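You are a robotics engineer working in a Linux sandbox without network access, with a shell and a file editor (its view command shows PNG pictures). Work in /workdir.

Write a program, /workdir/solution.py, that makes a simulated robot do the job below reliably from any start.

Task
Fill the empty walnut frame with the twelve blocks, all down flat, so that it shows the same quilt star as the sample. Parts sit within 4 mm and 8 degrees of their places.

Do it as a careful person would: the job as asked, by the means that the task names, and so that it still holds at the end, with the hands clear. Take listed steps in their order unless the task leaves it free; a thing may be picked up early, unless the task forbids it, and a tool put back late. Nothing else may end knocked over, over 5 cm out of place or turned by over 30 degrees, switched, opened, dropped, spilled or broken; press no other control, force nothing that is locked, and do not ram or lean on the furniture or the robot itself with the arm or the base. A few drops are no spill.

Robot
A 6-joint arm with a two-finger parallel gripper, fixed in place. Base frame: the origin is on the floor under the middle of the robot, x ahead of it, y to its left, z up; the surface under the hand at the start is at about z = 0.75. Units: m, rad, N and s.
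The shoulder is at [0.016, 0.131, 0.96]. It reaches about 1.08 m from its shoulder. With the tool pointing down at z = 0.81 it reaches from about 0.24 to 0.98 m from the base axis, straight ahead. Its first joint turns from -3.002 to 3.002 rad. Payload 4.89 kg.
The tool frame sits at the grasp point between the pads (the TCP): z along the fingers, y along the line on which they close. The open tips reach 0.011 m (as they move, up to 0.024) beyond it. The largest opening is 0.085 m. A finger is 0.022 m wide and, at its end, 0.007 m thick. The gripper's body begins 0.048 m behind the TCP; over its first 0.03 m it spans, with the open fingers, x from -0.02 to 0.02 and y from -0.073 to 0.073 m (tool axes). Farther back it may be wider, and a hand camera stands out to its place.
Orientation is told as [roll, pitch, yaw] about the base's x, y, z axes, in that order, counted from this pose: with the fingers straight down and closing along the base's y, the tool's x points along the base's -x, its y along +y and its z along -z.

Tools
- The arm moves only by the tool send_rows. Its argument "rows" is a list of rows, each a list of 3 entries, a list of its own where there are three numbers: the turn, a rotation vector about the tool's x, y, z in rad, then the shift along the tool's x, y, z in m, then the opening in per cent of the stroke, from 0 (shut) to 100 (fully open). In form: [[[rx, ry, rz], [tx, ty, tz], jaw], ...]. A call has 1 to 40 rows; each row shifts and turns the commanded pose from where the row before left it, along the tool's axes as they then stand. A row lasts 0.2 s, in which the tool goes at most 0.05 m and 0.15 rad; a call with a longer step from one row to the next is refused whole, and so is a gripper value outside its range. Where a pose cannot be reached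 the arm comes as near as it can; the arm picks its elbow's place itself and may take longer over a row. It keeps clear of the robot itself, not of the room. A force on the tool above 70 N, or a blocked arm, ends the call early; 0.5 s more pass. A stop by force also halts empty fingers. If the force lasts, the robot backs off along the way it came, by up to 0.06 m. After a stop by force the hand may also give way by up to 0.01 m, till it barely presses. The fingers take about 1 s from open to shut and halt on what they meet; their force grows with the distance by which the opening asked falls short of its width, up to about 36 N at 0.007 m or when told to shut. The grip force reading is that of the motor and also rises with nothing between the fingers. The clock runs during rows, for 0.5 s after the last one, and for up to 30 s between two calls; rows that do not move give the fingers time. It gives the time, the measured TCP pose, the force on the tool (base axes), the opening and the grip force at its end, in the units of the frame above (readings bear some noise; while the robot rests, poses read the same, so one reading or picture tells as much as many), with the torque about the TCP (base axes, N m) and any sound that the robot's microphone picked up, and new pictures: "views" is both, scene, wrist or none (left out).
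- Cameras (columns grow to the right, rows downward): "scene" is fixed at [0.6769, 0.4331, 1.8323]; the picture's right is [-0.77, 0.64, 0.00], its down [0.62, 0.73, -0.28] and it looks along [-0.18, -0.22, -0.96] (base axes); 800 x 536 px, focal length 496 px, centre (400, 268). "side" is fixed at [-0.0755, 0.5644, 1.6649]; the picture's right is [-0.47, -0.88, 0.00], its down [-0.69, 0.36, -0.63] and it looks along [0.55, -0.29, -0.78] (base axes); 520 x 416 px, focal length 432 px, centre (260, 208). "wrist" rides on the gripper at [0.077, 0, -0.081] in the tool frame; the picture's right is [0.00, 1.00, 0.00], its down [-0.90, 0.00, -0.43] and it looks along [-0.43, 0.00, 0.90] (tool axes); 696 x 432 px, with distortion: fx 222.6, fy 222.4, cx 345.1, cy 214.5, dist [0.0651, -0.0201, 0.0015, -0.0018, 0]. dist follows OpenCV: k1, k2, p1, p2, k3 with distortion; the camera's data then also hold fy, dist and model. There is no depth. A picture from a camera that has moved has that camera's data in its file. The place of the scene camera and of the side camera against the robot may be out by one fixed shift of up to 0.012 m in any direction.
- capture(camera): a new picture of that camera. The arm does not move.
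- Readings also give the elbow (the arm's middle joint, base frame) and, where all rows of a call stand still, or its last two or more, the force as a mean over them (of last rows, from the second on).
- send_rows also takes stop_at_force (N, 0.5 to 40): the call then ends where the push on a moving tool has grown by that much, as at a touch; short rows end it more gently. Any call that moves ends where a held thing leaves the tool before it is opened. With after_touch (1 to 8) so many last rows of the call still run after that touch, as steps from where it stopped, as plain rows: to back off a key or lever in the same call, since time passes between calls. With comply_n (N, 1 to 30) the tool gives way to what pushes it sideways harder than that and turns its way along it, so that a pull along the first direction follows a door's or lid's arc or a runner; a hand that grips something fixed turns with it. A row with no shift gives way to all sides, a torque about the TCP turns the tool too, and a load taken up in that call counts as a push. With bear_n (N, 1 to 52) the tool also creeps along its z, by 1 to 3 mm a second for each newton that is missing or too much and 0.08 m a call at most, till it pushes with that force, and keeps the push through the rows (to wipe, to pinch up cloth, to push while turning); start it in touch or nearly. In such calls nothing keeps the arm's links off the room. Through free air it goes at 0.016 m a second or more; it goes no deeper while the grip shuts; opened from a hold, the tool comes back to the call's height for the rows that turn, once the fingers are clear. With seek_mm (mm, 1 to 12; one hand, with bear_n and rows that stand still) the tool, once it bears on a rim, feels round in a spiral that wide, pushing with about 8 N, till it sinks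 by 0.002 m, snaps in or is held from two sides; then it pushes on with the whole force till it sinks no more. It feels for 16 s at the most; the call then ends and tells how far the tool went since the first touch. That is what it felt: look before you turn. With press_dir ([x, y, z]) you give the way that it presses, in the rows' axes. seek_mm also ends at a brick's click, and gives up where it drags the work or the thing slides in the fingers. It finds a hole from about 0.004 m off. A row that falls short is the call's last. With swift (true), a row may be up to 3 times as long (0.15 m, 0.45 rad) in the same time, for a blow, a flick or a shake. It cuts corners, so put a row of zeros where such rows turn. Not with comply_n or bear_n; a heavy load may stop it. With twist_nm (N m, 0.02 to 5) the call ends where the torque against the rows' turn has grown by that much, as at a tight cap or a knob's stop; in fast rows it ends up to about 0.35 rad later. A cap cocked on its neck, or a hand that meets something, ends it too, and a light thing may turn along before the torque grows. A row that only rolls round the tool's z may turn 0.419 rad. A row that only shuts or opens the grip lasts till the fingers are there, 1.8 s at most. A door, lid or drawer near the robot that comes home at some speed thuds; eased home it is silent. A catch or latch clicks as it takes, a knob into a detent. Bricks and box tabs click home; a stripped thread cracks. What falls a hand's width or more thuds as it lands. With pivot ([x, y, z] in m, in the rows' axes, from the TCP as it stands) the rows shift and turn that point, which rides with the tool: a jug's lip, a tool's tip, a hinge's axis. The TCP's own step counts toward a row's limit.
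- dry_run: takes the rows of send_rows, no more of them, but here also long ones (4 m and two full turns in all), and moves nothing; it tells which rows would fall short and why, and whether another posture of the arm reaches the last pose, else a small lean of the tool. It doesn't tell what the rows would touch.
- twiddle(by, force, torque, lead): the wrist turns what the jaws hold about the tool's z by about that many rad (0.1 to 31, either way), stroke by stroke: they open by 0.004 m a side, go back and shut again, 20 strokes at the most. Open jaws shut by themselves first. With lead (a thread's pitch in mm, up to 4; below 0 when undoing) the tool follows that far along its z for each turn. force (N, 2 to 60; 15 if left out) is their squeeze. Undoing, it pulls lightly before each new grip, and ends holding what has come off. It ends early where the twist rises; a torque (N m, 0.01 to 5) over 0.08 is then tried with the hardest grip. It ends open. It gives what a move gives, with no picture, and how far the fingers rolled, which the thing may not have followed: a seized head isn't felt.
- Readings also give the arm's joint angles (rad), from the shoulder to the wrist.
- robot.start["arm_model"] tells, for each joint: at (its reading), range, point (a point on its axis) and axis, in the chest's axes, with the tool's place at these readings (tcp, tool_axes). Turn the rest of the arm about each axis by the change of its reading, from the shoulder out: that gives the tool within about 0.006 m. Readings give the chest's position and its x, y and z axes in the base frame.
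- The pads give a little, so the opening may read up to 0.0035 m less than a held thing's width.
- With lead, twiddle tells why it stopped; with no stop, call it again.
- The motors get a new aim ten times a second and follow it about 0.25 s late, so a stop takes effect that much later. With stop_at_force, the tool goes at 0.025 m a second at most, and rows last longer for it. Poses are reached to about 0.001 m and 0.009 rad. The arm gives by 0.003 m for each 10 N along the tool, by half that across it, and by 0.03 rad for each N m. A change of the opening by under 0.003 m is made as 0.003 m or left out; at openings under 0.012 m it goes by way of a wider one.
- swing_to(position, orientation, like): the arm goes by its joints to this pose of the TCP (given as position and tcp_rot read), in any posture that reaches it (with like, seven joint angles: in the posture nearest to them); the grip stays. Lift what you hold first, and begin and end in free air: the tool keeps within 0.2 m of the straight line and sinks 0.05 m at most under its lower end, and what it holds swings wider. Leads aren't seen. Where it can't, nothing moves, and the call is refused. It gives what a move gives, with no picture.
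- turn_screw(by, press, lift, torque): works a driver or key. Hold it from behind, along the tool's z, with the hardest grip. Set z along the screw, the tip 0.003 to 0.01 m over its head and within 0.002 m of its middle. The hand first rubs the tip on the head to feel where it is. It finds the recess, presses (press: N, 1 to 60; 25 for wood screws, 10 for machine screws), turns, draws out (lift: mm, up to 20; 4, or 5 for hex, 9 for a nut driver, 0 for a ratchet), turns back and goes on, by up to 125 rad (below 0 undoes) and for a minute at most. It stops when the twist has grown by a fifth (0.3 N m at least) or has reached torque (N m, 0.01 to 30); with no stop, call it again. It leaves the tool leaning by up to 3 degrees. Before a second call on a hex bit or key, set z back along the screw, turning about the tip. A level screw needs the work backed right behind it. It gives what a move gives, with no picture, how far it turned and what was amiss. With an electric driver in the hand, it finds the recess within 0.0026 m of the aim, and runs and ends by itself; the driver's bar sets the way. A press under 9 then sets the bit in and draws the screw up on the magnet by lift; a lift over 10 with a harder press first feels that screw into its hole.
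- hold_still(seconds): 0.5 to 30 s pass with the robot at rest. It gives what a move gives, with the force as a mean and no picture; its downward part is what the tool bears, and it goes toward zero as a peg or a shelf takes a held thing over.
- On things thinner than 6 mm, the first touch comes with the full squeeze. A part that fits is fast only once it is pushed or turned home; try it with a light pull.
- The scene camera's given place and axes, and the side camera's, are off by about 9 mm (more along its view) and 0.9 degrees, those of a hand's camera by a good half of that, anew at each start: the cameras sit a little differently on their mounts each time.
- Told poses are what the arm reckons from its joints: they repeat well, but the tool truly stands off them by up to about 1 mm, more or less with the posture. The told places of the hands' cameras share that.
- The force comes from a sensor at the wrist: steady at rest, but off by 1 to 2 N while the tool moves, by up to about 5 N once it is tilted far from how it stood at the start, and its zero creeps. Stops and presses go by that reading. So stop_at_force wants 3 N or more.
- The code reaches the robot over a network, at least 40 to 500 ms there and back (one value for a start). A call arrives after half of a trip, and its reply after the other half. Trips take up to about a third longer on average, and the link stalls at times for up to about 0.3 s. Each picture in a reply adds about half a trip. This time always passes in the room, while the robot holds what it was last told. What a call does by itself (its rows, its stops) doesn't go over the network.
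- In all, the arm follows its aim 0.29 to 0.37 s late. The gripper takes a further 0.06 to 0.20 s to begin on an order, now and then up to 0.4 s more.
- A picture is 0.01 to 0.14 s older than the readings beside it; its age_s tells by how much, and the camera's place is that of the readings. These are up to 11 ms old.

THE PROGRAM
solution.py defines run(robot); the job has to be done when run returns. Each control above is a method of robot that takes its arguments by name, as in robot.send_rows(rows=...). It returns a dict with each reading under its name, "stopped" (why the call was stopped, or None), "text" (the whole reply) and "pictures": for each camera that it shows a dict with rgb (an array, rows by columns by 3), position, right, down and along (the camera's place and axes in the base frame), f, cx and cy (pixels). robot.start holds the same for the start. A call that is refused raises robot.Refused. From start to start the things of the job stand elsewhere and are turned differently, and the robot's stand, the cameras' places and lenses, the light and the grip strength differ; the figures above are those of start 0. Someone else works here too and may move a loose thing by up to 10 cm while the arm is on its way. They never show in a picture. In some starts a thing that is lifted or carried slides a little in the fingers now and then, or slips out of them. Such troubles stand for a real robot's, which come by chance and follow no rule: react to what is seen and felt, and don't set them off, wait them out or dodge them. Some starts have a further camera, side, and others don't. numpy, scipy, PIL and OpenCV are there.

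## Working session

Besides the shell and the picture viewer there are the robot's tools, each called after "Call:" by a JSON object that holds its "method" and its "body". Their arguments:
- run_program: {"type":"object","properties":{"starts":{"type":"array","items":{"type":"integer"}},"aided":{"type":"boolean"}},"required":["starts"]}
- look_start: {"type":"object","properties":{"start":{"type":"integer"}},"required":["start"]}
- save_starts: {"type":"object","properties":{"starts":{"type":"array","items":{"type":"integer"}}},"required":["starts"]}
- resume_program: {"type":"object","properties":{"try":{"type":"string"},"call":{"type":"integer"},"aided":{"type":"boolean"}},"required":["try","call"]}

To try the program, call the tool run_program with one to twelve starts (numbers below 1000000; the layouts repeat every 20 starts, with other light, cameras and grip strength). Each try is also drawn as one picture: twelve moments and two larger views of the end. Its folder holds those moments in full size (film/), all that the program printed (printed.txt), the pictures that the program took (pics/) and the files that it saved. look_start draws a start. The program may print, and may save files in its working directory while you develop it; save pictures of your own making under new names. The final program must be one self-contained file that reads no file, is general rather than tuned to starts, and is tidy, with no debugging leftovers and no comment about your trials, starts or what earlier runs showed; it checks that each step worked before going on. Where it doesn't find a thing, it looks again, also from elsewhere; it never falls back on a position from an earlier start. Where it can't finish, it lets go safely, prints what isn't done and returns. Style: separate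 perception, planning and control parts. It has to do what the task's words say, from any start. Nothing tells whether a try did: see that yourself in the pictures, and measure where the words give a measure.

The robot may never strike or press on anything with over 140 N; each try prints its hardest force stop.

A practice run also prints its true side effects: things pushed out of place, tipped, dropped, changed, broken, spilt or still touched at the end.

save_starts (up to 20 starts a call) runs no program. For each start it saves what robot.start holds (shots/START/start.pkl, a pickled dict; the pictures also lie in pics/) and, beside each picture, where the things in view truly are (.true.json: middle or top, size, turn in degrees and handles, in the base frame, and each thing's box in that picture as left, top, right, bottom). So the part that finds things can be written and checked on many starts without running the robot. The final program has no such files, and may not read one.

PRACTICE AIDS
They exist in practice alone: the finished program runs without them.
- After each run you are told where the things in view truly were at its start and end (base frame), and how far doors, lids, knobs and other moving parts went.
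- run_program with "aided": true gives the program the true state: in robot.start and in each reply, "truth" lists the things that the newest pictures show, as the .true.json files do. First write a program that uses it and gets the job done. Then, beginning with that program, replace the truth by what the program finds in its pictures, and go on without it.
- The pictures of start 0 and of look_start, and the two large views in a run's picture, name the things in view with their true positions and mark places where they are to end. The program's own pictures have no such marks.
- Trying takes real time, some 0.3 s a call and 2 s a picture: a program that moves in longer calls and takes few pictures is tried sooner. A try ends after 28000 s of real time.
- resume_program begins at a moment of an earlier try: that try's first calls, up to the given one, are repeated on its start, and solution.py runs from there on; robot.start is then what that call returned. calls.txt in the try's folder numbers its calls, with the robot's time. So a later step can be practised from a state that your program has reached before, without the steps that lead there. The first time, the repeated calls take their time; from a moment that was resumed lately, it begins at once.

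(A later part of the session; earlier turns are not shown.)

Call:
{"method": "run_program", "body": {"starts": [89,90,91,92,94,95,96,97,98,99,100,101]}}

```text
start 89: the program ran to its end; ended at 745 s after 309 calls; force stops 0; side effects: none; picture: runs/024_start89/film.png
truly, at the start (base frame, m): walnut frame middle [0.694, 0.343, 0.76], turned 6.0 degrees; corner block middle [0.764, 0.584, 0.761], turned 0.0 degrees; star point block middle [0.759, 0.526, 0.761], turned 83.0 degrees; star point block middle [0.847, 0.214, 0.762], turned -156.0 degrees; corner block middle [0.642, 0.591, 0.761], turned 93.0 degrees; star point block middle [0.704, 0.032, 0.761], turned 27.0 degrees; star point block middle [0.75, 0.204, 0.761], turned -107.0 degrees; corner block middle [0.738, 0.141, 0.761], turned -32.0 degrees; star point block middle [0.631, 0.196, 0.761], turned 134.0 degrees; star point block middle [0.768, 0.469, 0.761], turned -101.0 degrees; corner block middle [0.584, 0.515, 0.761], turned -86.0 degrees; star point block middle [0.669, 0.515, 0.761], turned 60.0 degrees; star point block middle [0.784, 0.031, 0.761], turned 114.0 degrees
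truly, at the end (base frame, m): walnut frame middle [0.693, 0.343, 0.76], turned 6.0 degrees; corner block middle [0.752, 0.296, 0.773], turned 6.0 degrees; star point block middle [0.717, 0.294, 0.773], turned -174.0 degrees; star point block middle [0.705, 0.397, 0.773], turned 96.0 degrees; corner block middle [0.635, 0.39, 0.773], turned 96.0 degrees; star point block middle [0.669, 0.393, 0.773], turned 7.0 degrees; star point block middle [0.681, 0.289, 0.773], turned -84.0 degrees; corner block middle [0.646, 0.285, 0.773], turned -84.0 degrees; star point block middle [0.643, 0.319, 0.773], turned 96.0 degrees; star point block middle [0.639, 0.355, 0.773], turned -174.0 degrees; corner block middle [0.74, 0.401, 0.773], turned -84.0 degrees; star point block middle [0.743, 0.367, 0.773], turned -83.0 degrees; star point block middle [0.747, 0.333, 0.773], turned 7.0 degrees; badge back middle [0.87, 0.34, 0.753], turned -90.0 degrees; badge front middle [0.87, 0.42, 0.754], turned -90.0 degrees; plain card middle [0.9, 0.23, 0.75], turned -90.0 degrees
truly, parts that move: roller embosser folder turns from 0 (shut) to 110 (open) degrees: -0 at the start, -0 to -0 on the way, -0 at the end; roller embosser plate slides from 0 (shut) to 250 (open) mm: 0 at the start, 0 to 0 on the way, 0 at the end
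Done: the frame shows the star.

start 90: the program ran to its end; ended at 628 s after 298 calls; force stops 0; side effects: none; picture: runs/024_start90/film.png
truly, at the start (base frame, m): walnut frame middle [0.693, 0.322, 0.76], turned 8.0 degrees; corner block middle [0.612, 0.508, 0.761], turned 69.0 degrees; star point block middle [0.707, 0.479, 0.761], turned -169.0 degrees; star point block middle [0.603, -0.023, 0.761], turned 143.0 degrees; corner block middle [0.661, 0.612, 0.761], turned -91.0 degrees; star point block middle [0.791, 0.032, 0.761], turned -98.0 degrees; star point block middle [0.657, 0.114, 0.761], turned -68.0 degrees; corner block middle [0.798, 0.146, 0.761], turned -85.0 degrees; star point block middle [0.673, 0.183, 0.761], turned -70.0 degrees; star point block middle [0.598, 0.651, 0.761], turned 15.0 degrees; corner block middle [0.799, 0.462, 0.761], turned 48.0 degrees; star point block middle [0.724, 0.625, 0.761], turned 12.0 degrees; star point block middle [0.68, 0.037, 0.761], turned -30.0 degrees
truly, at the end (base frame, m): walnut frame middle [0.693, 0.322, 0.76], turned 8.0 degrees; corner block middle [0.753, 0.276, 0.773], turned 98.0 degrees; star point block middle [0.644, 0.296, 0.773], turned 98.0 degrees; star point block middle [0.704, 0.376, 0.773], turned 98.0 degrees; corner block middle [0.738, 0.381, 0.773], turned -82.0 degrees; star point block middle [0.742, 0.345, 0.773], turned -82.0 degrees; star point block middle [0.638, 0.332, 0.773], turned -173.0 degrees; corner block middle [0.647, 0.262, 0.773], turned -82.0 degrees; star point block middle [0.719, 0.272, 0.773], turned -172.0 degrees; star point block middle [0.683, 0.268, 0.773], turned -82.0 degrees; corner block middle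 [0.633, 0.367, 0.773], turned 98.0 degrees; star point block middle [0.668, 0.372, 0.773], turned 8.0 degrees; star point block middle [0.747, 0.31, 0.773], turned 8.0 degrees; badge back middle [0.87, 0.34, 0.753], turned -90.0 degrees; badge front middle [0.87, 0.42, 0.754], turned -90.0 degrees; plain card middle [0.9, 0.23, 0.75], turned -90.0 degrees
truly, parts that move: roller embosser folder turns from 0 (shut) to 110 (open) degrees: -0 at the start, -0 to -0 on the way, -0 at the end; roller embosser plate slides from 0 (shut) to 250 (open) mm: 0 at the start, 0 to 0 on the way, 0 at the end
Trying again, as a red block has slipped from the fingers.
Done: the frame shows the star.

start 91: the program ran to its end; ended at 584 s after 276 calls; force stops 0; side effects: none; picture: runs/024_start91/film.png
truly, at the start (base frame, m): walnut frame middle [0.627, 0.357, 0.76], turned -83.0 degrees; corner block middle [0.579, 0.529, 0.761], turned 42.0 degrees; star point block middle [0.495, 0.429, 0.761], turned -39.0 degrees; star point block middle [0.504, -0.087, 0.761], turned 87.0 degrees; corner block middle [0.686, 0.513, 0.761], turned 177.0 degrees; star point block middle [0.761, 0.006, 0.761], turned -64.0 degrees; star point block middle [0.544, 0.181, 0.761], turned -40.0 degrees; corner block middle [0.619, 0.159, 0.761], turned -27.0 degrees; star point block middle [0.698, 0.228, 0.761], turned 3.0 degrees; star point block middle [0.505, 0.546, 0.761], turned -175.0 degrees; corner block middle [0.629, 0.592, 0.761], turned 65.0 degrees; star point block middle [0.525, 0.627, 0.761], turned -140.0 degrees; star point block middle [0.491, 0.245, 0.761], turned 34.0 degrees
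truly, at the end (base frame, m): walnut frame middle [0.627, 0.357, 0.76], turned -83.0 degrees; corner block middle [0.568, 0.403, 0.773], turned 6.0 degrees; star point block middle [0.577, 0.334, 0.773], turned 96.0 degrees; star point block middle [0.616, 0.302, 0.773], turned -84.0 degrees; corner block middle [0.58, 0.299, 0.773], turned -173.0 degrees; star point block middle [0.677, 0.381, 0.773], turned -84.0 degrees; star point block middle [0.681, 0.344, 0.773], turned 7.0 degrees; corner block middle [0.685, 0.31, 0.773], turned 6.0 degrees; star point block middle [0.603, 0.407, 0.773], turned 6.0 degrees; star point block middle [0.572, 0.369, 0.773], turned -174.0 degrees; corner block middle [0.673, 0.415, 0.773], turned 96.0 degrees; star point block middle [0.651, 0.307, 0.773], turned -174.0 degrees; star point block middle [0.639, 0.411, 0.773], turned 96.0 degrees; badge back middle [0.77, 0.34, 0.753], turned -90.0 degrees; badge front middle [0.77, 0.42, 0.754], turned -90.0 degrees; badge back middle [0.83, 0.34, 0.753], turned -90.0 degrees
truly, parts that move: roller embosser folder turns from 0 (shut) to 110 (open) degrees: -0 at the start, -0 to -0 on the way, -0 at the end; roller embosser plate slides from 0 (shut) to 250 (open) mm: 0 at the start, 0 to 0 on the way, 0 at the end
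Trying again, as the fingers have not got hold of a red block.
Done: the frame shows the star.

start 92: the program ran to its end; ended at 711 s after 307 calls; force stops 0; side effects: none; picture: runs/024_start92/film.png
truly, at the start (base frame, m): walnut frame middle [0.63, 0.43, 0.76], turned -90.0 degrees; corner block middle [0.496, 0.412, 0.761], turned 168.0 degrees; star point block middle [0.588, 0.567, 0.761], turned 68.0 degrees; star point block middle [0.711, 0.228, 0.761], turned 118.0 degrees; corner block middle [0.532, 0.681, 0.761], turned -101.0 degrees; star point block middle [0.628, 0.231, 0.761], turned -24.0 degrees; star point block middle [0.533, 0.202, 0.761], turned -150.0 degrees; corner block middle [0.698, 0.302, 0.761], turned -101.0 degrees; star point block middle [0.512, 0.037, 0.761], turned -7.0 degrees; star point block middle [0.685, 0.596, 0.761], turned 53.0 degrees; corner block middle [0.508, 0.572, 0.761], turned 4.0 degrees; star point block middle [0.611, 0.688, 0.761], turned -50.0 degrees; star point block middle [0.555, 0.138, 0.761], turned -89.0 degrees
truly, at the end (base frame, m): walnut frame middle [0.63, 0.43, 0.76], turned -90.0 degrees; corner block middle [0.577, 0.377, 0.773], turned 180.0 degrees; star point block middle [0.578, 0.411, 0.773], turned 90.0 degrees; star point block middle [0.578, 0.446, 0.773], turned -180.0 degrees; corner block middle [0.683, 0.377, 0.773], turned -90.0 degrees; star point block middle [0.648, 0.378, 0.773], turned 180.0 degrees; star point block middle [0.648, 0.482, 0.773], turned 90.0 degrees; corner block middle [0.683, 0.483, 0.773], turned -90.0 degrees; star point block middle [0.613, 0.482, 0.773], turned 0.0 degrees; star point block middle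 [0.682, 0.413, 0.773], turned 0.0 degrees; corner block middle [0.577, 0.483, 0.773], turned 0.0 degrees; star point block middle [0.683, 0.448, 0.773], turned -90.0 degrees; star point block middle [0.613, 0.378, 0.773], turned -90.0 degrees; badge back middle [0.77, 0.44, 0.753], turned -90.0 degrees; badge front middle [0.77, 0.52, 0.754], turned -90.0 degrees; plain card middle [0.8, 0.33, 0.75], turned -90.0 degrees
truly, parts that move: roller embosser folder turns from 0 (shut) to 110 (open) degrees: -0 at the start, -0 to -0 on the way, -0 at the end; roller embosser plate slides from 0 (shut) to 250 (open) mm: 0 at the start, 0 to 0 on the way, 0 at the end
Trying again, as the fingers have not got hold of a yellow block.
Trying again, as a red block has slipped from the fingers.
Trying again, as a teal block has slipped from the fingers.
Done: the frame shows the star.

start 94: the program ran to its end; ended at 608 s after 275 calls; force stops 0; side effects: none; picture: runs/024_start94/film.png
truly, at the start (base frame, m): walnut frame middle [0.678, 0.246, 0.76], turned -94.0 degrees; corner block middle [0.531, 0.216, 0.761], turned -106.0 degrees; star point block middle [0.591, 0.538, 0.761], turned -30.0 degrees; star point block middle [0.602, -0.169, 0.761], turned 168.0 degrees; corner block middle [0.568, 0.463, 0.761], turned -174.0 degrees; star point block middle [0.63, 0.074, 0.761], turned 92.0 degrees; star point block middle [0.665, -0.117, 0.761], turned 109.0 degrees; corner block middle [0.654, 0.009, 0.761], turned 116.0 degrees; star point block middle [0.56, 0.122, 0.761], turned 104.0 degrees; star point block middle [0.573, 0.387, 0.761], turned -115.0 degrees; corner block middle [0.626, 0.458, 0.761], turned 117.0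 degrees; star point block middle [0.641, 0.38, 0.761], turned -117.0 degrees; star point block middle [0.744, 0.029, 0.761], turned -175.0 degrees; finished sample middle [0.671, 0.714, 0.827], turned -74.0 degrees; gift box lid middle [0.83, 0.445, 0.76], turned -90.0 degrees
truly, at the end (base frame, m): walnut frame middle [0.678, 0.246, 0.76], turned -94.0 degrees; corner block middle [0.621, 0.198, 0.773], turned -95.0 degrees; star point block middle [0.665, 0.299, 0.773], turned -5.0 degrees; star point block middle [0.728, 0.225, 0.773], turned -5.0 degrees; corner block middle [0.629, 0.303, 0.773], turned 175.0 degrees; star point block middle [0.731, 0.261, 0.773], turned -95.0 degrees; star point block middle [0.7, 0.297, 0.773], turned 86.0 degrees; corner block middle [0.734, 0.295, 0.773], turned 86.0 degrees; star point block middle [0.624, 0.232, 0.773], turned 86.0 degrees; star point block middle [0.627, 0.268, 0.773], turned 176.0 degrees; corner block middle [0.726, 0.189, 0.773], turned 86.0 degrees; star point block middle [0.692, 0.192, 0.773], turned 176.0 degrees; star point block middle [0.656, 0.196, 0.773], turned -94.0 degrees; badge back middle [0.82, 0.24, 0.753], turned -90.0 degrees; badge front middle [0.82, 0.32, 0.754], turned -90.0 degrees; plain card middle [0.85, 0.13, 0.75], turned -90.0 degrees
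truly, parts that move: roller embosser folder turns from 0 (shut) to 110 (open) degrees: -0 at the start, -0 to -0 on the way, -0 at the end; roller embosser plate slides from 0 (shut) to 250 (open) mm: 0 at the start, 0 to 0 on the way, 0 at the end
Trying again, as the fingers have not got hold of a yellow block.
Done: the frame shows the star.

start 95: the program ran to its end; ended at 648 s after 321 calls; force stops 0; side effects: none; picture: runs/024_start95/film.png
truly, at the start (base frame, m): walnut frame middle [0.63, 0.23, 0.76], turned -90.0 degrees; corner block middle [0.532, 0.402, 0.761], turned 19.0 degrees; star point block middle [0.612, 0.395, 0.761], turned 133.0 degrees; star point block middle [0.626, 0.042, 0.761], turned -99.0 degrees; corner block middle [0.601, 0.516, 0.761], turned -23.0 degrees; star point block middle [0.538, 0.06, 0.761], turned -9.0 degrees; star point block middle [0.559, -0.069, 0.761], turned -22.0 degrees; corner block middle [0.69, 0.01, 0.761], turned -138.0 degrees; star point block middle [0.59, -0.144, 0.761], turned -19.0 degrees; star point block middle [0.678, 0.407, 0.761], turned 158.0 degrees; corner block middle [0.482, 0.573, 0.761], turned -103.0 degrees; star point block middle [0.677, 0.51, 0.761], turned 165.0 degrees; star point block middle [0.509, 0.194, 0.761], turned -78.0 degrees; finished sample middle [0.618, 0.677, 0.827], turned -68.0 degrees
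truly, at the end (base frame, m): walnut frame middle [0.63, 0.229, 0.76], turned -90.0 degrees; corner block middle [0.577, 0.176, 0.773], turned 0.0 degrees; star point block middle [0.577, 0.21, 0.773], turned 90.0 degrees; star point block middle [0.682, 0.211, 0.773], turned 0.0 degrees; corner block middle [0.683, 0.176, 0.773], turned -89.0 degrees; star point block middle [0.611, 0.281, 0.773], turned 1.0 degrees; star point block middle [0.646, 0.281, 0.773], turned 90.0 degrees; corner block middle [0.577, 0.281, 0.773], turned -90.0 degrees; star point block middle [0.682, 0.246, 0.773], turned -91.0 degrees; star point block middle [0.577, 0.246, 0.773], turned -178.0 degrees; corner block middle [0.681, 0.282, 0.773], turned -89.0 degrees; star point block middle [0.648, 0.177, 0.773], turned -179.0 degrees; star point block middle [0.612, 0.176, 0.773], turned -89.0 degrees; badge back middle [0.77, 0.24, 0.753], turned -90.0 degrees; badge front middle [0.77, 0.32, 0.754], turned -90.0 degrees; plain card middle [0.8, 0.13, 0.75], turned -90.0 degrees
truly, parts that move: roller embosser folder turns from 0 (shut) to 110 (open) degrees: -0 at the start, -0 to -0 on the way, -0 at the end; roller embosser plate slides from 0 (shut) to 250 (open) mm: 0 at the start, 0 to 0 on the way, 0 at the end
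Trying again, as the fingers have not got hold of a teal block.
Done: the frame shows the star.

start 96: the program ran to its end; ended at 560 s after 281 calls; force stops 0; side effects: none; picture: runs/024_start96/film.png
truly, at the start (base frame, m): walnut frame middle [0.73, 0.23, 0.76], turned -90.0 degrees; corner block middle [0.714, 0.349, 0.761], turned 171.0 degrees; star point block middle [0.592, 0.151, 0.761], turned 96.0 degrees; star point block middle [0.607, 0.084, 0.761], turned 21.0 degrees; corner block middle [0.678, 0.516, 0.761], turned 17.0 degrees; star point block middle [0.645, -0.039, 0.761], turned -120.0 degrees; star point block middle [0.706, -0.052, 0.762], turned 157.0 degrees; corner block middle [0.791, 0.057, 0.761], turned -151.0 degrees; star point block middle [0.706, -0.151, 0.761], turned -56.0 degrees; star point block middle [0.638, 0.357, 0.761], turned 163.0 degrees; corner block middle [0.726, 0.414, 0.761], turned 63.0 degrees; star point block middle [0.655, 0.456, 0.761], turned -60.0 degrees; star point block middle [0.814, -0.12, 0.761], turned -86.0 degrees; gift tag middle [0.761, -0.021, 0.751], turned -66.0 degrees
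truly, at the end (base frame, m): walnut frame middle [0.73, 0.23, 0.76], turned -90.0 degrees; corner block middle [0.677, 0.177, 0.773], turned 180.0 degrees; star point block middle [0.677, 0.212, 0.773], turned 90.0 degrees; star point block middle [0.748, 0.283, 0.773], turned 90.0 degrees; corner block middle [0.783, 0.283, 0.773], turned 0.0 degrees; star point block middle [0.782, 0.249, 0.773], turned -89.0 degrees; star point block middle [0.782, 0.213, 0.773], turned 0.0 degrees; corner block middle [0.677, 0.282, 0.773], turned -180.0 degrees; star point block middle [0.713, 0.282, 0.773], turned 0.0 degrees; star point block middle [0.677, 0.248, 0.773], turned 180.0 degrees; corner block middle [0.783, 0.177, 0.773], turned 90.0 degrees; star point block middle [0.749, 0.177, 0.773], turned -180.0 degrees; star point block middle [0.713, 0.178, 0.773], turned -90.0 degrees; badge back middle [0.87, 0.24, 0.753], turned -90.0 degrees; badge front middle [0.87, 0.32, 0.754], turned -90.0 degrees; plain card middle [0.9, 0.13, 0.75], turned -90.0 degrees
truly, parts that move: roller embosser folder turns from 0 (shut) to 110 (open) degrees: -0 at the start, -0 to -0 on the way, -0 at the end; roller embosser plate slides from 0 (shut) to 250 (open) mm: 0 at the start, 0 to 0 on the way, 0 at the end
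Trying again, as the fingers have not got hold of a yellow block.
Done: the frame shows the star.

start 97: the program ran to its end; ended at 747 s after 335 calls; force stops 0; side effects: none; picture: runs/024_start97/film.png
truly, at the start (base frame, m): walnut frame middle [0.698, 0.263, 0.76], turned 75.0 degrees; corner block middle [0.737, 0.465, 0.761], turned 67.0 degrees; star point block middle [0.728, 0.527, 0.761], turned 9.0 degrees; star point block middle [0.688, 0.007, 0.761], turned -134.0 degrees; corner block middle [0.803, 0.472, 0.761], turned -63.0 degrees; star point block middle [0.686, -0.094, 0.761], turned -168.0 degrees; star point block middle [0.793, 0.092, 0.761], turned 121.0 degrees; corner block middle [0.664, 0.114, 0.761], turned -75.0 degrees; star point block middle [0.601, 0.103, 0.761], turned -116.0 degrees; star point block middle [0.726, 0.61, 0.761], turned 22.0 degrees; corner block middle [0.654, 0.403, 0.761], turned -145.0 degrees; star point block middle [0.638, 0.499, 0.761], turned -168.0 degrees; star point block middle [0.793, -0.008, 0.761], turned -56.0 degrees; gift tag middle [0.882, 0.055, 0.751], turned -90.0 degrees; plain card middle [0.9, 0.18, 0.75], turned -90.0 degrees; badge back middle [0.87, 0.29, 0.753], turned -90.0 degrees
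truly, at the end (base frame, m): walnut frame middle [0.699, 0.262, 0.76], turned 75.0 degrees; corner block middle [0.737, 0.198, 0.773], turned 75.0 degrees; star point block middle [0.695, 0.317, 0.773], turned -16.0 degrees; star point block middle [0.669, 0.216, 0.773], turned -105.0 degrees; corner block middle [0.763, 0.3, 0.773], turned -105.0 degrees; star point block middle [0.753, 0.267, 0.773], turned -104.0 degrees; star point block middle [0.653, 0.293, 0.773], turned 165.0 degrees; corner block middle [0.661, 0.327, 0.773], turned -105.0 degrees; star point block middle [0.644, 0.259, 0.773], turned 75.0 degrees; star point block middle [0.745, 0.232, 0.773], turned -14.0 degrees; corner block middle [0.634, 0.225, 0.773], turned 165.0 degrees; star point block middle [0.703, 0.206, 0.773], turned 166.0 degrees; star point block middle [0.73, 0.308, 0.773], turned 76.0 degrees; badge back middle [0.87, 0.29, 0.753], turned -90.0 degrees; plain card middle [0.9, 0.18, 0.75], turned -90.0 degrees; badge front middle [0.87, 0.37, 0.754], turned -90.0 degrees
truly, parts that move: roller embosser folder turns from 0 (shut) to 110 (open) degrees: -0 at the start, -0 to -0 on the way, -0 at the end; roller embosser plate slides from 0 (shut) to 250 (open) mm: 0 at the start, 0 to 0 on the way, 0 at the end
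Done: the frame shows the star.

start 98: the program ran to its end; ended at 565 s after 270 calls; force stops 0; side effects: none; picture: runs/024_start98/film.png
truly, at the start (base frame, m): walnut frame middle [0.73, 0.38, 0.76], turned -90.0 degrees; corner block middle [0.608, 0.457, 0.761], turned 95.0 degrees; star point block middle [0.753, 0.609, 0.761], turned -78.0 degrees; star point block middle [0.679, 0.208, 0.761], turned 161.0 degrees; corner block middle [0.67, 0.541, 0.761], turned -112.0 degrees; star point block middle [0.599, 0.299, 0.761], turned 144.0 degrees; star point block middle [0.777, 0.118, 0.761], turned 47.0 degrees; corner block middle [0.636, 0.041, 0.761], turned 66.0 degrees; star point block middle [0.62, 0.235, 0.761], turned 14.0 degrees; star point block middle [0.63, 0.619, 0.761], turned 42.0 degrees; corner block middle [0.604, 0.392, 0.761], turned -115.0 degrees; star point block middle [0.685, 0.7, 0.761], turned -105.0 degrees; star point block middle [0.65, 0.123, 0.761], turned 120.0 degrees
truly, at the end (base frame, m): walnut frame middle [0.729, 0.38, 0.76], turned -90.0 degrees; corner block middle [0.676, 0.327, 0.773], turned 90.0 degrees; star point block middle [0.781, 0.398, 0.773], turned -90.0 degrees; star point block middle [0.677, 0.397, 0.773], turned 180.0 degrees; corner block middle [0.676, 0.433, 0.773], turned -90.0 degrees; star point block middle [0.676, 0.361, 0.773], turned 90.0 degrees; star point block middle [0.781, 0.361, 0.773], turned 0.0 degrees; corner block middle [0.782, 0.327, 0.773], turned 90.0 degrees; star point block middle [0.711, 0.433, 0.773], turned 0.0 degrees; star point block middle [0.745, 0.431, 0.773], turned 90.0 degrees; corner block middle [0.782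, 0.433, 0.773], turned -90.0 degrees; star point block middle [0.747, 0.327, 0.773], turned -180.0 degrees; star point block middle [0.71, 0.328, 0.773], turned -90.0 degrees; badge back middle [0.87, 0.39, 0.753], turned -90.0 degrees; badge front middle [0.87, 0.47, 0.754], turned -90.0 degrees; plain card middle [0.9, 0.28, 0.75], turned -90.0 degrees
truly, parts that move: roller embosser folder turns from 0 (shut) to 110 (open) degrees: -0 at the start, -0 to -0 on the way, -0 at the end; roller embosser plate slides from 0 (shut) to 250 (open) mm: 0 at the start, 0 to 0 on the way, 0 at the end
Done: the frame shows the star.

start 99: the program ran to its end; ended at 547 s after 274 calls; force stops 0; side effects: none; picture: runs/024_start99/film.png
truly, at the start (base frame, m): walnut frame middle [0.628, 0.242, 0.76], turned -84.0 degrees; corner block middle [0.546, 0.478, 0.761], turned -107.0 degrees; star point block middle [0.567, 0.369, 0.761], turned 107.0 degrees; star point block middle [0.522, 0.06, 0.761], turned 107.0 degrees; corner block middle [0.502, 0.347, 0.761], turned -172.0 degrees; star point block middle [0.528, -0.008, 0.761], turned -152.0 degrees; star point block middle [0.598, 0.068, 0.761], turned -34.0 degrees; corner block middle [0.569, -0.07, 0.761], turned 131.0 degrees; star point block middle [0.655, -0.128, 0.761], turned 50.0 degrees; star point block middle [0.493, 0.537, 0.761], turned 3.0 degrees; corner block middle [0.666, 0.535, 0.761], turned 21.0 degrees; star point block middle [0.622, 0.475, 0.761], turned -87.0 degrees; star point block middle [0.484, 0.192, 0.761], turned -165.0 degrees; badge back middle [0.77, 0.29, 0.753], turned -90.0 degrees; badge front middle [0.77, 0.37, 0.754], turned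 -90.0 degrees; plain card middle [0.8, 0.18, 0.75], turned -90.0 degrees
truly, at the end (base frame, m): walnut frame middle [0.628, 0.242, 0.76], turned -84.0 degrees; corner block middle [0.57, 0.289, 0.773], turned -84.0 degrees; star point block middle [0.578, 0.218, 0.773], turned 97.0 degrees; star point block middle [0.64, 0.296, 0.773], turned 95.0 degrees; corner block middle [0.582, 0.184, 0.773], turned -173.0 degrees; star point block middle [0.653, 0.193, 0.773], turned -174.0 degrees; star point block middle [0.683, 0.23, 0.773], turned 7.0 degrees; corner block middle [0.687, 0.196, 0.773], turned 96.0 degrees; star point block middle [0.605, 0.292, 0.773], turned 6.0 degrees; star point block middle [0.617, 0.188, 0.773], turned -83.0 degrees; corner block middle [0.675, 0.301, 0.773], turned -84.0 degrees; star point block middle [0.678, 0.266, 0.773], turned -83.0 degrees; star point block middle [0.574, 0.253, 0.773], turned -174.0 degrees; badge back middle [0.77, 0.29, 0.753], turned -90.0 degrees; plain card middle [0.8, 0.18, 0.75], turned -90.0 degrees; badge front middle [0.77, 0.37, 0.754], turned -90.0 degrees
truly, parts that move: roller embosser folder turns from 0 (shut) to 110 (open) degrees: -0 at the start, -0 to -0 on the way, -0 at the end; roller embosser plate slides from 0 (shut) to 250 (open) mm: 0 at the start, 0 to 0 on the way, 0 at the end
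Done: the frame shows the star.

start 100: the program ran to its end; ended at 573 s after 289 calls; force stops 0; side effects: none; picture: runs/024_start100/film.png
truly, at the start (base frame, m): walnut frame middle [0.58, 0.23, 0.76], turned -90.0 degrees; corner block middle [0.635, 0.356, 0.761], turned -146.0 degrees; star point block middle [0.509, 0.525, 0.761], turned -12.0 degrees; star point block middle [0.66, -0.156, 0.761], turned -122.0 degrees; corner block middle [0.545, 0.372, 0.761], turned 19.0 degrees; star point block middle [0.558, 0.037, 0.761], turned -116.0 degrees; star point block middle [0.556, -0.097, 0.761], turned 126.0 degrees; corner block middle [0.55, -0.201, 0.761], turned -176.0 degrees; star point block middle [0.461, 0.095, 0.761], turned 174.0 degrees; star point block middle [0.44, 0.491, 0.761], turned -69.0 degrees; corner block middle [0.478, 0.387, 0.761], turned 57.0 degrees; star point block middle [0.592, 0.46, 0.761], turned 129.0 degrees; star point block middle [0.486, -0.147, 0.761], turned 147.0 degrees; plain card middle [0.75, 0.13, 0.75], turned -90.0 degrees; badge back middle [0.72, 0.24, 0.753], turned -90.0 degrees; gift tag middle [0.732, 0.005, 0.751], turned -90.0 degrees
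truly, at the end (base frame, m): walnut frame middle [0.58, 0.23, 0.76], turned -90.0 degrees; corner block middle [0.528, 0.177, 0.773], turned -180.0 degrees; star point block middle [0.561, 0.283, 0.773], turned 0.0 degrees; star point block middle [0.633, 0.213, 0.773], turned 0.0 degrees; corner block middle [0.527, 0.282, 0.773], turned 0.0 degrees; star point block middle [0.599, 0.178, 0.773], turned -180.0 degrees; star point block middle [0.528, 0.247, 0.773], turned -180.0 degrees; corner block middle [0.633, 0.283, 0.773], turned -179.0 degrees; star point block middle [0.528, 0.211, 0.773], turned 90.0 degrees; star point block middle [0.563, 0.178, 0.773], turned -89.0 degrees; corner block middle [0.634, 0.178, 0.773], turned 90.0 degrees; star point block middle [0.633, 0.249, 0.773], turned -89.0 degrees; star point block middle [0.597, 0.282, 0.773], turned 91.0 degrees; badge back middle [0.72, 0.24, 0.753], turned -90.0 degrees; badge front middle [0.72, 0.32, 0.754], turned -90.0 degrees; plain card middle [0.75, 0.13, 0.75], turned -90.0 degrees
truly, parts that move: roller embosser folder turns from 0 (shut) to 110 (open) degrees: -0 at the start, -0 to -0 on the way, -0 at the end; roller embosser plate slides from 0 (shut) to 250 (open) mm: 0 at the start, 0 to 0 on the way, 0 at the end
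Trying again, as the fingers have not got hold of a yellow block.
Done: the frame shows the star.

start 101: the program ran to its end; ended at 611 s after 278 calls; force stops 0; side effects: none; picture: runs/024_start101/film.png
truly, at the start (base frame, m): walnut frame middle [0.634, 0.295, 0.76], turned -87.0 degrees; corner block middle [0.557, 0.429, 0.761], turned 29.0 degrees; star point block middle [0.634, 0.136, 0.761], turned -12.0 degrees; star point block middle [0.604, 0.067, 0.761], turned 56.0 degrees; corner block middle [0.502, 0.364, 0.761], turned -20.0 degrees; star point block middle [0.76, -0.036, 0.761], turned -107.0 degrees; star point block middle [0.628, -0.046, 0.761], turned 15.0 degrees; corner block middle [0.553, 0.003, 0.761], turned 96.0 degrees; star point block middle [0.669, 0.037, 0.761], turned 51.0 degrees; star point block middle [0.494, 0.437, 0.761], turned 93.0 degrees; corner block middle [0.656, 0.545, 0.761], turned 176.0 degrees; star point block middle [0.676, 0.466, 0.761], turned -38.0 degrees; star point block middle [0.52, 0.167, 0.761], turned 44.0 degrees
truly, at the end (base frame, m): walnut frame middle [0.634, 0.295, 0.76], turned -87.0 degrees; corner block middle [0.583, 0.239, 0.773], turned 3.0 degrees; star point block middle [0.613, 0.346, 0.773], turned 2.0 degrees; star point block middle [0.687, 0.278, 0.773], turned 3.0 degrees; corner block middle [0.684, 0.35, 0.773], turned 2.0 degrees; star point block middle [0.685, 0.315, 0.773], turned -87.0 degrees; star point block middle [0.618, 0.242, 0.773], turned -87.0 degrees; corner block middle [0.689, 0.244, 0.773], turned 93.0 degrees; star point block middle [0.582, 0.275, 0.773], turned 92.0 degrees; star point block middle [0.649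, 0.347, 0.773], turned 92.0 degrees; corner block middle [0.579, 0.345, 0.773], turned -177.0 degrees; star point block middle [0.654, 0.243, 0.773], turned -177.0 degrees; star point block middle [0.58, 0.311, 0.773], turned -177.0 degrees; badge back middle [0.77, 0.29, 0.753], turned -90.0 degrees; badge front middle [0.77, 0.37, 0.754], turned -90.0 degrees; plain card middle [0.8, 0.18, 0.75], turned -90.0 degrees
truly, parts that move: roller embosser folder turns from 0 (shut) to 110 (open) degrees: -0 at the start, -0 to -0 on the way, -0 at the end; roller embosser plate slides from 0 (shut) to 250 (open) mm: 0 at the start, 0 to 0 on the way, 0 at the end
Done: the frame shows the star.
```

```bash
cd /workdir; ls; wc -l src/*; python3 dev/summ.py 024 | grep -v " way " | cut -c1-170
```

```text
dev
pics
runs
shots
solution.py
src
start0
  197 src/a_head.py
  208 src/b_view.py
  134 src/c_frame.py
  277 src/d_block.py
  114 src/e_star.py
   33 src/f_relief.py
  389 src/g_plan.py
   84 src/h_arm.py
  407 src/i_job.py
 1843 total
== 024_start100 [290] cpu 63
   [12] cal 5 0.96
   [51] missed 0.0207 None [-0.1  0.1 -0.3]
   [53] trouble the fingers have not got hold of a yellow block
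   [59] recheck (-1.5, -1.5) [-0.2 -5.2  0. ] False
   [59] free yellow [0.607 0.372 0.762] [ 0.   -0.01 -1.  ] 1.38 1.38 [0.99 1.58 0.54]
   [153] held [-0.2  0.1  3. ] False
   [264] plan red [ 0.66  -0.157  0.761] (1.5, -0.5) [-0.56  0.17  0.05  0.21]
   [275] frame [-0.8  1.4  0. ]
  final ok
== 024_start101 [279] cpu 72
   [12] cal 5 0.9
   [24] prepared ['y', 'y', 'y', 'r', 'r', 'r', 'r', 't', 't', 't', 't'] [ 0.0029 -0.0026 -0.      0.0015 -0.0035 -0.0055] [1.03 0.97 0.9 ]
   [219] free yellow [0.512 0.353 0.774] [ 0.85 -0.39 -0.35] 0.23 0.32 [0.1  1.12 0.19]
   [219] around [0.634 0.295 0.77 ] yellow None
   [236] plan teal [ 0.76  -0.037  0.761] None [-0.29  0.35  0.05  1.5 ]
   [242] free teal [ 0.759 -0.036  0.762] [-0.04 -0.03 -1.  ] 1.38 1.37 [0.88 2.01 0.68]
   [242] plan teal [ 0.76  -0.036  0.761] None [-0.31  0.35  0.05  1.5 ]
  final ok
== 024_start89 [310] cpu 129
   [12] cal 5 0.86
   [63] plan yellow [0.764 0.582 0.761] (1.5, -1.5) [0.01 0.17 0.05 0.11]
   [222] free yellow [0.842 0.72  0.77 ] [ 0.   -0.91 -0.41] -0.19 -0.37 [-0.46  0.33  0.18]
   [222] around [0.879 0.82  0.77 ] yellow None
   [230] not there None Pose(position=array([0.74814279, 0.75154785, 0.96265225]), yaw=np.float64(-1.5291414659732823), pitch=np.float64(0.2534229130828869), roll=np.floa
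   [231] free yellow [0.85  0.717 0.78 ] [-0.01 -0.96  0.28] -0.15 -0.42 [-0.54  0.28  0.22]
   [231] around [0.879 0.82  0.77 ] yellow None
   [237] free yellow [0.797 0.087 0.798] [0.21 0.89 0.42] -0.3 -0.58 [-0.86 -0.05  0.19]
   [237] around [0.743 0.042 0.77 ] yellow None
   [243] free yellow [0.802 0.089 0.775] [-0.81  0.55  0.19] -0.47 -0.6 [-0.75  0.16  0.03]
   [243] around [0.743 0.042 0.77 ] yellow None
   [249] free yellow [0.586 0.514 0.762] [ 0.03 -0.01 -1.  ] 0.59 0.57 [0.23 0.64 0.39]
   [249] around [0.693 0.592 0.77 ] yellow None
   [268] plan red [0.847 0.211 0.761] None [0.38 0.7  0.05 1.53]
   [274] recheck (1.5, 1.5) [ 0.3 17.3  0. ] False
   [274] free red [0.847 0.212 0.762] [-0.04 -0.03  1.  ] 1.31 1.29 [0.92 1.68 0.6 ]
   [274] plan red [0.847 0.212 0.761] None [0.41 0.7  0.05 1.53]
  final ok
== 024_start90 [299] cpu 71
   [12] cal 5 0.87
   [173] trouble a red block has slipped from the fingers
   [181] track 0.66 [ 322.3 -478.4] -30.87
   [181] recheck (-1.5, 1.5) [ 31.  -22.8   0. ] False
   [181] recheck (1.5, 1.5) [-15. -15.   0.] False
   [181] recheck (0.5, -1.5) [-15.    1.6   0. ] False
   [181] recheck (-1.5, -1.5) [ 31.8 -21.8   0. ] False
   [181] recheck (1.5, -1.5) [-15. -15.   0.] False
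   [181] free red [0.683 0.092 0.762] [-0.02 -0.02  1.  ] 1.39 1.36 [0.9  2.1  0.66]
   [192] track 0.42 [ 270.1 -515.7] 0.16
   [194] track 0.44 [ 465.5 -480.7] -2.94
   [247] frame [1.2 0.4 0. ]
   [255] plan teal [0.792 0.03  0.761] (1.5, 0.5) [1.43 0.17 0.05 0.11]
   [273] plan teal [0.724 0.625 0.761] (-0.5, 1.5) [0.22 0.17 0.05 0.21]
   [284] frame [1.8 0.4 0. ]
  final ok
== 024_start91 [277] cpu 78
   [12] cal 5 0.88
   [73] track 0.65 [625.7 357.3] 5.75
   [73] frame [-1.7 -1.6  0. ]
   [81] track 0.75 [626.3 356.6] 6.49
   [124] missed 0.048 stopped in row 8: the force on the tool changed by as much as was asked; the commanded pose now lies on the row's line, as far along as the tool got
   [126] trouble the fingers have not got hold of a red block
   [132] recheck (-1.5, 1.5) [2.4 7.6 0. ] False
   [132] recheck (1.5, -1.5) [-1.6 -0.2  0. ] True
   [132] free red [0.515 0.287 0.762] [-0.03 -0.08 -1.  ] 1.41 1.38 [0.93 2.09 0.64]
   [247] plan teal [0.762 0.006 0.761] (1.5, 0.5) [-1.09  0.52  0.05  0.45]
   [253] free teal [0.762 0.006 0.762] [-0.04 -0.01 -1.  ] 1.39 1.38 [0.86 1.97 0.71]
   [253] plan teal [0.762 0.006 0.761] (1.5, 0.5) [-1.12  0.52  0.05  0.45]
   [262] held [-2.2 -0.3  1.3] False
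   [262] frame [-0.6 -2.4  0. ]
  final ok
== 024_start92 [308] cpu 82
   [12] cal 5 1.0
   [88] missed 0.0206 None [ 0.7  0.1 -0.1]
   [90] trouble the fingers have not got hold of a yellow block
   [96] recheck (1.5, -1.5) [ 1.2 -2.   0. ] True
   [96] free yellow [0.614 0.307 0.761] [ 0.03 -0.02 -1.  ] 0.91 0.92 [0.5  1.39 0.55]
   [106] frame [ 1.2 -1.8  0. ]
   [147] trouble a red block has slipped from the fingers
   [155] recheck (-1.5, -0.5) [-5.8 16.1  0. ] False
   [155] recheck (1.5, -1.5) [ 0.6 -1.8  0. ] True
   [155] free red [0.695 0.252 0.762] [-0.06 -0.03  1.  ] 1.39 1.37 [0.96 2.02 0.63]
   [165] frame [ 0.6 -1.3  0. ]
   [182] trouble a teal block has slipped from the fingers
   [190] recheck (-1.5, 1.5) [-1.6 12.1  0. ] False
   [190] recheck (-1.5, -1.5) [ 0.2 -2.5  0. ] True
   [190] free teal [0.624 0.303 0.762] [-0.01 -0.02 -1.  ] 1.41 1.4 [0.84 2.05 0.7 ]
   [200] frame [ 0.7 -1.3  0. ]
  final ok
== 024_start94 [276] cpu 79
   [12] cal 5 0.89
   [51] missed 0.0208 None [ 0.2  0.3 -0.7]
   [53] trouble the fingers have not got hold of a yellow block
   [59] free yellow [0.724 0.473 0.761] [-0.01 -0.02 -1.  ] 1.27 1.27 [0.98 1.8  0.44]
   [192] track 0.69 [676.9 245.9] -4.22
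  final ok
== 024_start95 [322] cpu 103
   [12] cal 5 0.98
   [24] prepared ['y', 'y', 'y', 'r', 'r', 'r', 'r', 't', 't', 't', 't'] [-0.0035 -0.0006  0.0031  0.0056  0.0003 -0.0004] [1.   1.   0.94]
   [98] held [ 1.  -0.   2.7] False
   [107] balked at [ 0.  -0.3  8.4] [0.04, -0.01, 0.0]
   [114] balked at [-0.2  0.4  8.5] [0.1, 0.01, 0.01]
   [200] frame [-1.2  1.2  0. ]
   [233] missed 0.0212 None [ 0.1  0.5 -0.4]
   [235] trouble the fingers have not got hold of a teal block
   [241] free yellow [0.797 0.557 0.79 ] [-0.39 -0.6  -0.7 ] -0.21 -0.45 [-0.62  0.31  0.14]
   [241] around [0.677 0.51  0.77 ] yellow None
   [241] free teal [0.625 0.487 0.762] [-0.03 -0.04  1.  ] 1.34 1.33 [0.85 1.76 0.65]
   [247] free yellow [0.805 0.564 0.783] [-0.24 -0.66 -0.71] -0.24 -0.25 [-0.51  0.55  0.09]
   [247] around [0.677 0.51  0.77 ] yellow None
   [271] free yellow [0.672 0.176 0.794] [-0.8   0.02 -0.6 ] 0.0 -0.15 [-0.35  0.62  0.24]
   [271] around [0.63  0.229 0.77 ] yellow None
   [277] free yellow [0.48  0.261 0.801] [ 0.53 -0.11  0.84] 0.15 0.23 [-0.15  0.23  0.14]
   [277] around [0.63  0.229 0.77 ] yellow None
   [307] frame [-0.5 -1.4  0. ]
  final ok
== 024_start96 [282] cpu 68
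   [12] cal 5 0.88
   [92] missed 0.0211 None [ 0.7 -0.  -0.7]
   [94] trouble the fingers have not got hold of a yellow block
   [100] free yellow [0.597 0.565 0.762] [ 0.03 -0.01  1.  ] 0.71 0.7 [0.49 1.16 0.57]
  final ok
== 024_start97 [336] cpu 89
   [12] cal 5 0.96
   [35] held [0.3 1.  0. ] True
   [50] held [-0.3  1.2  0. ] True
   [66] held [-0.4  0.7  0. ] True
   [126] plan yellow [0.804 0.473 0.761] (1.5, 1.5) [0.48 0.35 0.05 0.11]
   [132] free yellow [0.804 0.472 0.762] [-0.04  0.   -1.  ] 1.29 1.29 [0.86 1.54 0.59]
   [132] plan yellow [0.804 0.472 0.761] (1.5, 1.5) [0.48 0.17 0.05 0.11]
   [205] balked at [ 0.6 -0.1  6.6] [-0.02, -0.02, 0.01]
   [212] balked at [-0.3  0.4  7.4] [-0.08, -0.11, 0.0]
   [295] frame [-0.5  1.3  0. ]
   [303] plan red [0.727 0.61  0.761] (1.5, -0.5) [1.96 0.35 0.05 0.21]
   [309] free red [0.727 0.611 0.762] [-0.01 -0.   -1.  ] 1.41 1.39 [0.91 2.08 0.65]
   [309] plan red [0.727 0.611 0.761] (1.5, -0.5) [1.97 0.35 0.05 0.21]
   [318] held [-2.5 -0.1  0.9] False
   [318] frame [0.1 2.2 0. ]
  final ok
== 024_start98 [271] cpu 60
   [12] cal 5 0.91
   [24] prepared ['y', 'y', 'y', 'r', 'r', 'r', 'r', 't', 't', 't', 't'] [ 0.0049  0.0025 -0.0014 -0.0034  0.0019  0.0081] [0.97 1.03 1.1 ]
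   [130] held [ 1.  -0.2  2.4] False
   [186] held [-2.   0.3  0. ] False
   [194] plan teal [0.685 0.701 0.761] (0.5, -1.5) [1.31 0.17 0.05 0.11]
   [218] free yellow [0.59  0.404 0.8  ] [-0.86 -0.05  0.51] 0.24 0.3 [0.16 1.11 0.13]
   [237] plan teal [0.754 0.611 0.761] (1.5, 0.5) [1.77 0.17 0.04 0.11]
   [247] held [ 1.2 -0.4  3.5] False
   [247] track 0.74 [728.8 381.1] 0.59
   [247] frame [-0.7  1.9  0. ]
   [250] balked at [ 3.2  0.4 20. ] [0.0, 0.06, 0.0]
  final ok
== 024_start99 [275] cpu 53
   [12] cal 5 0.98
  final ok
```

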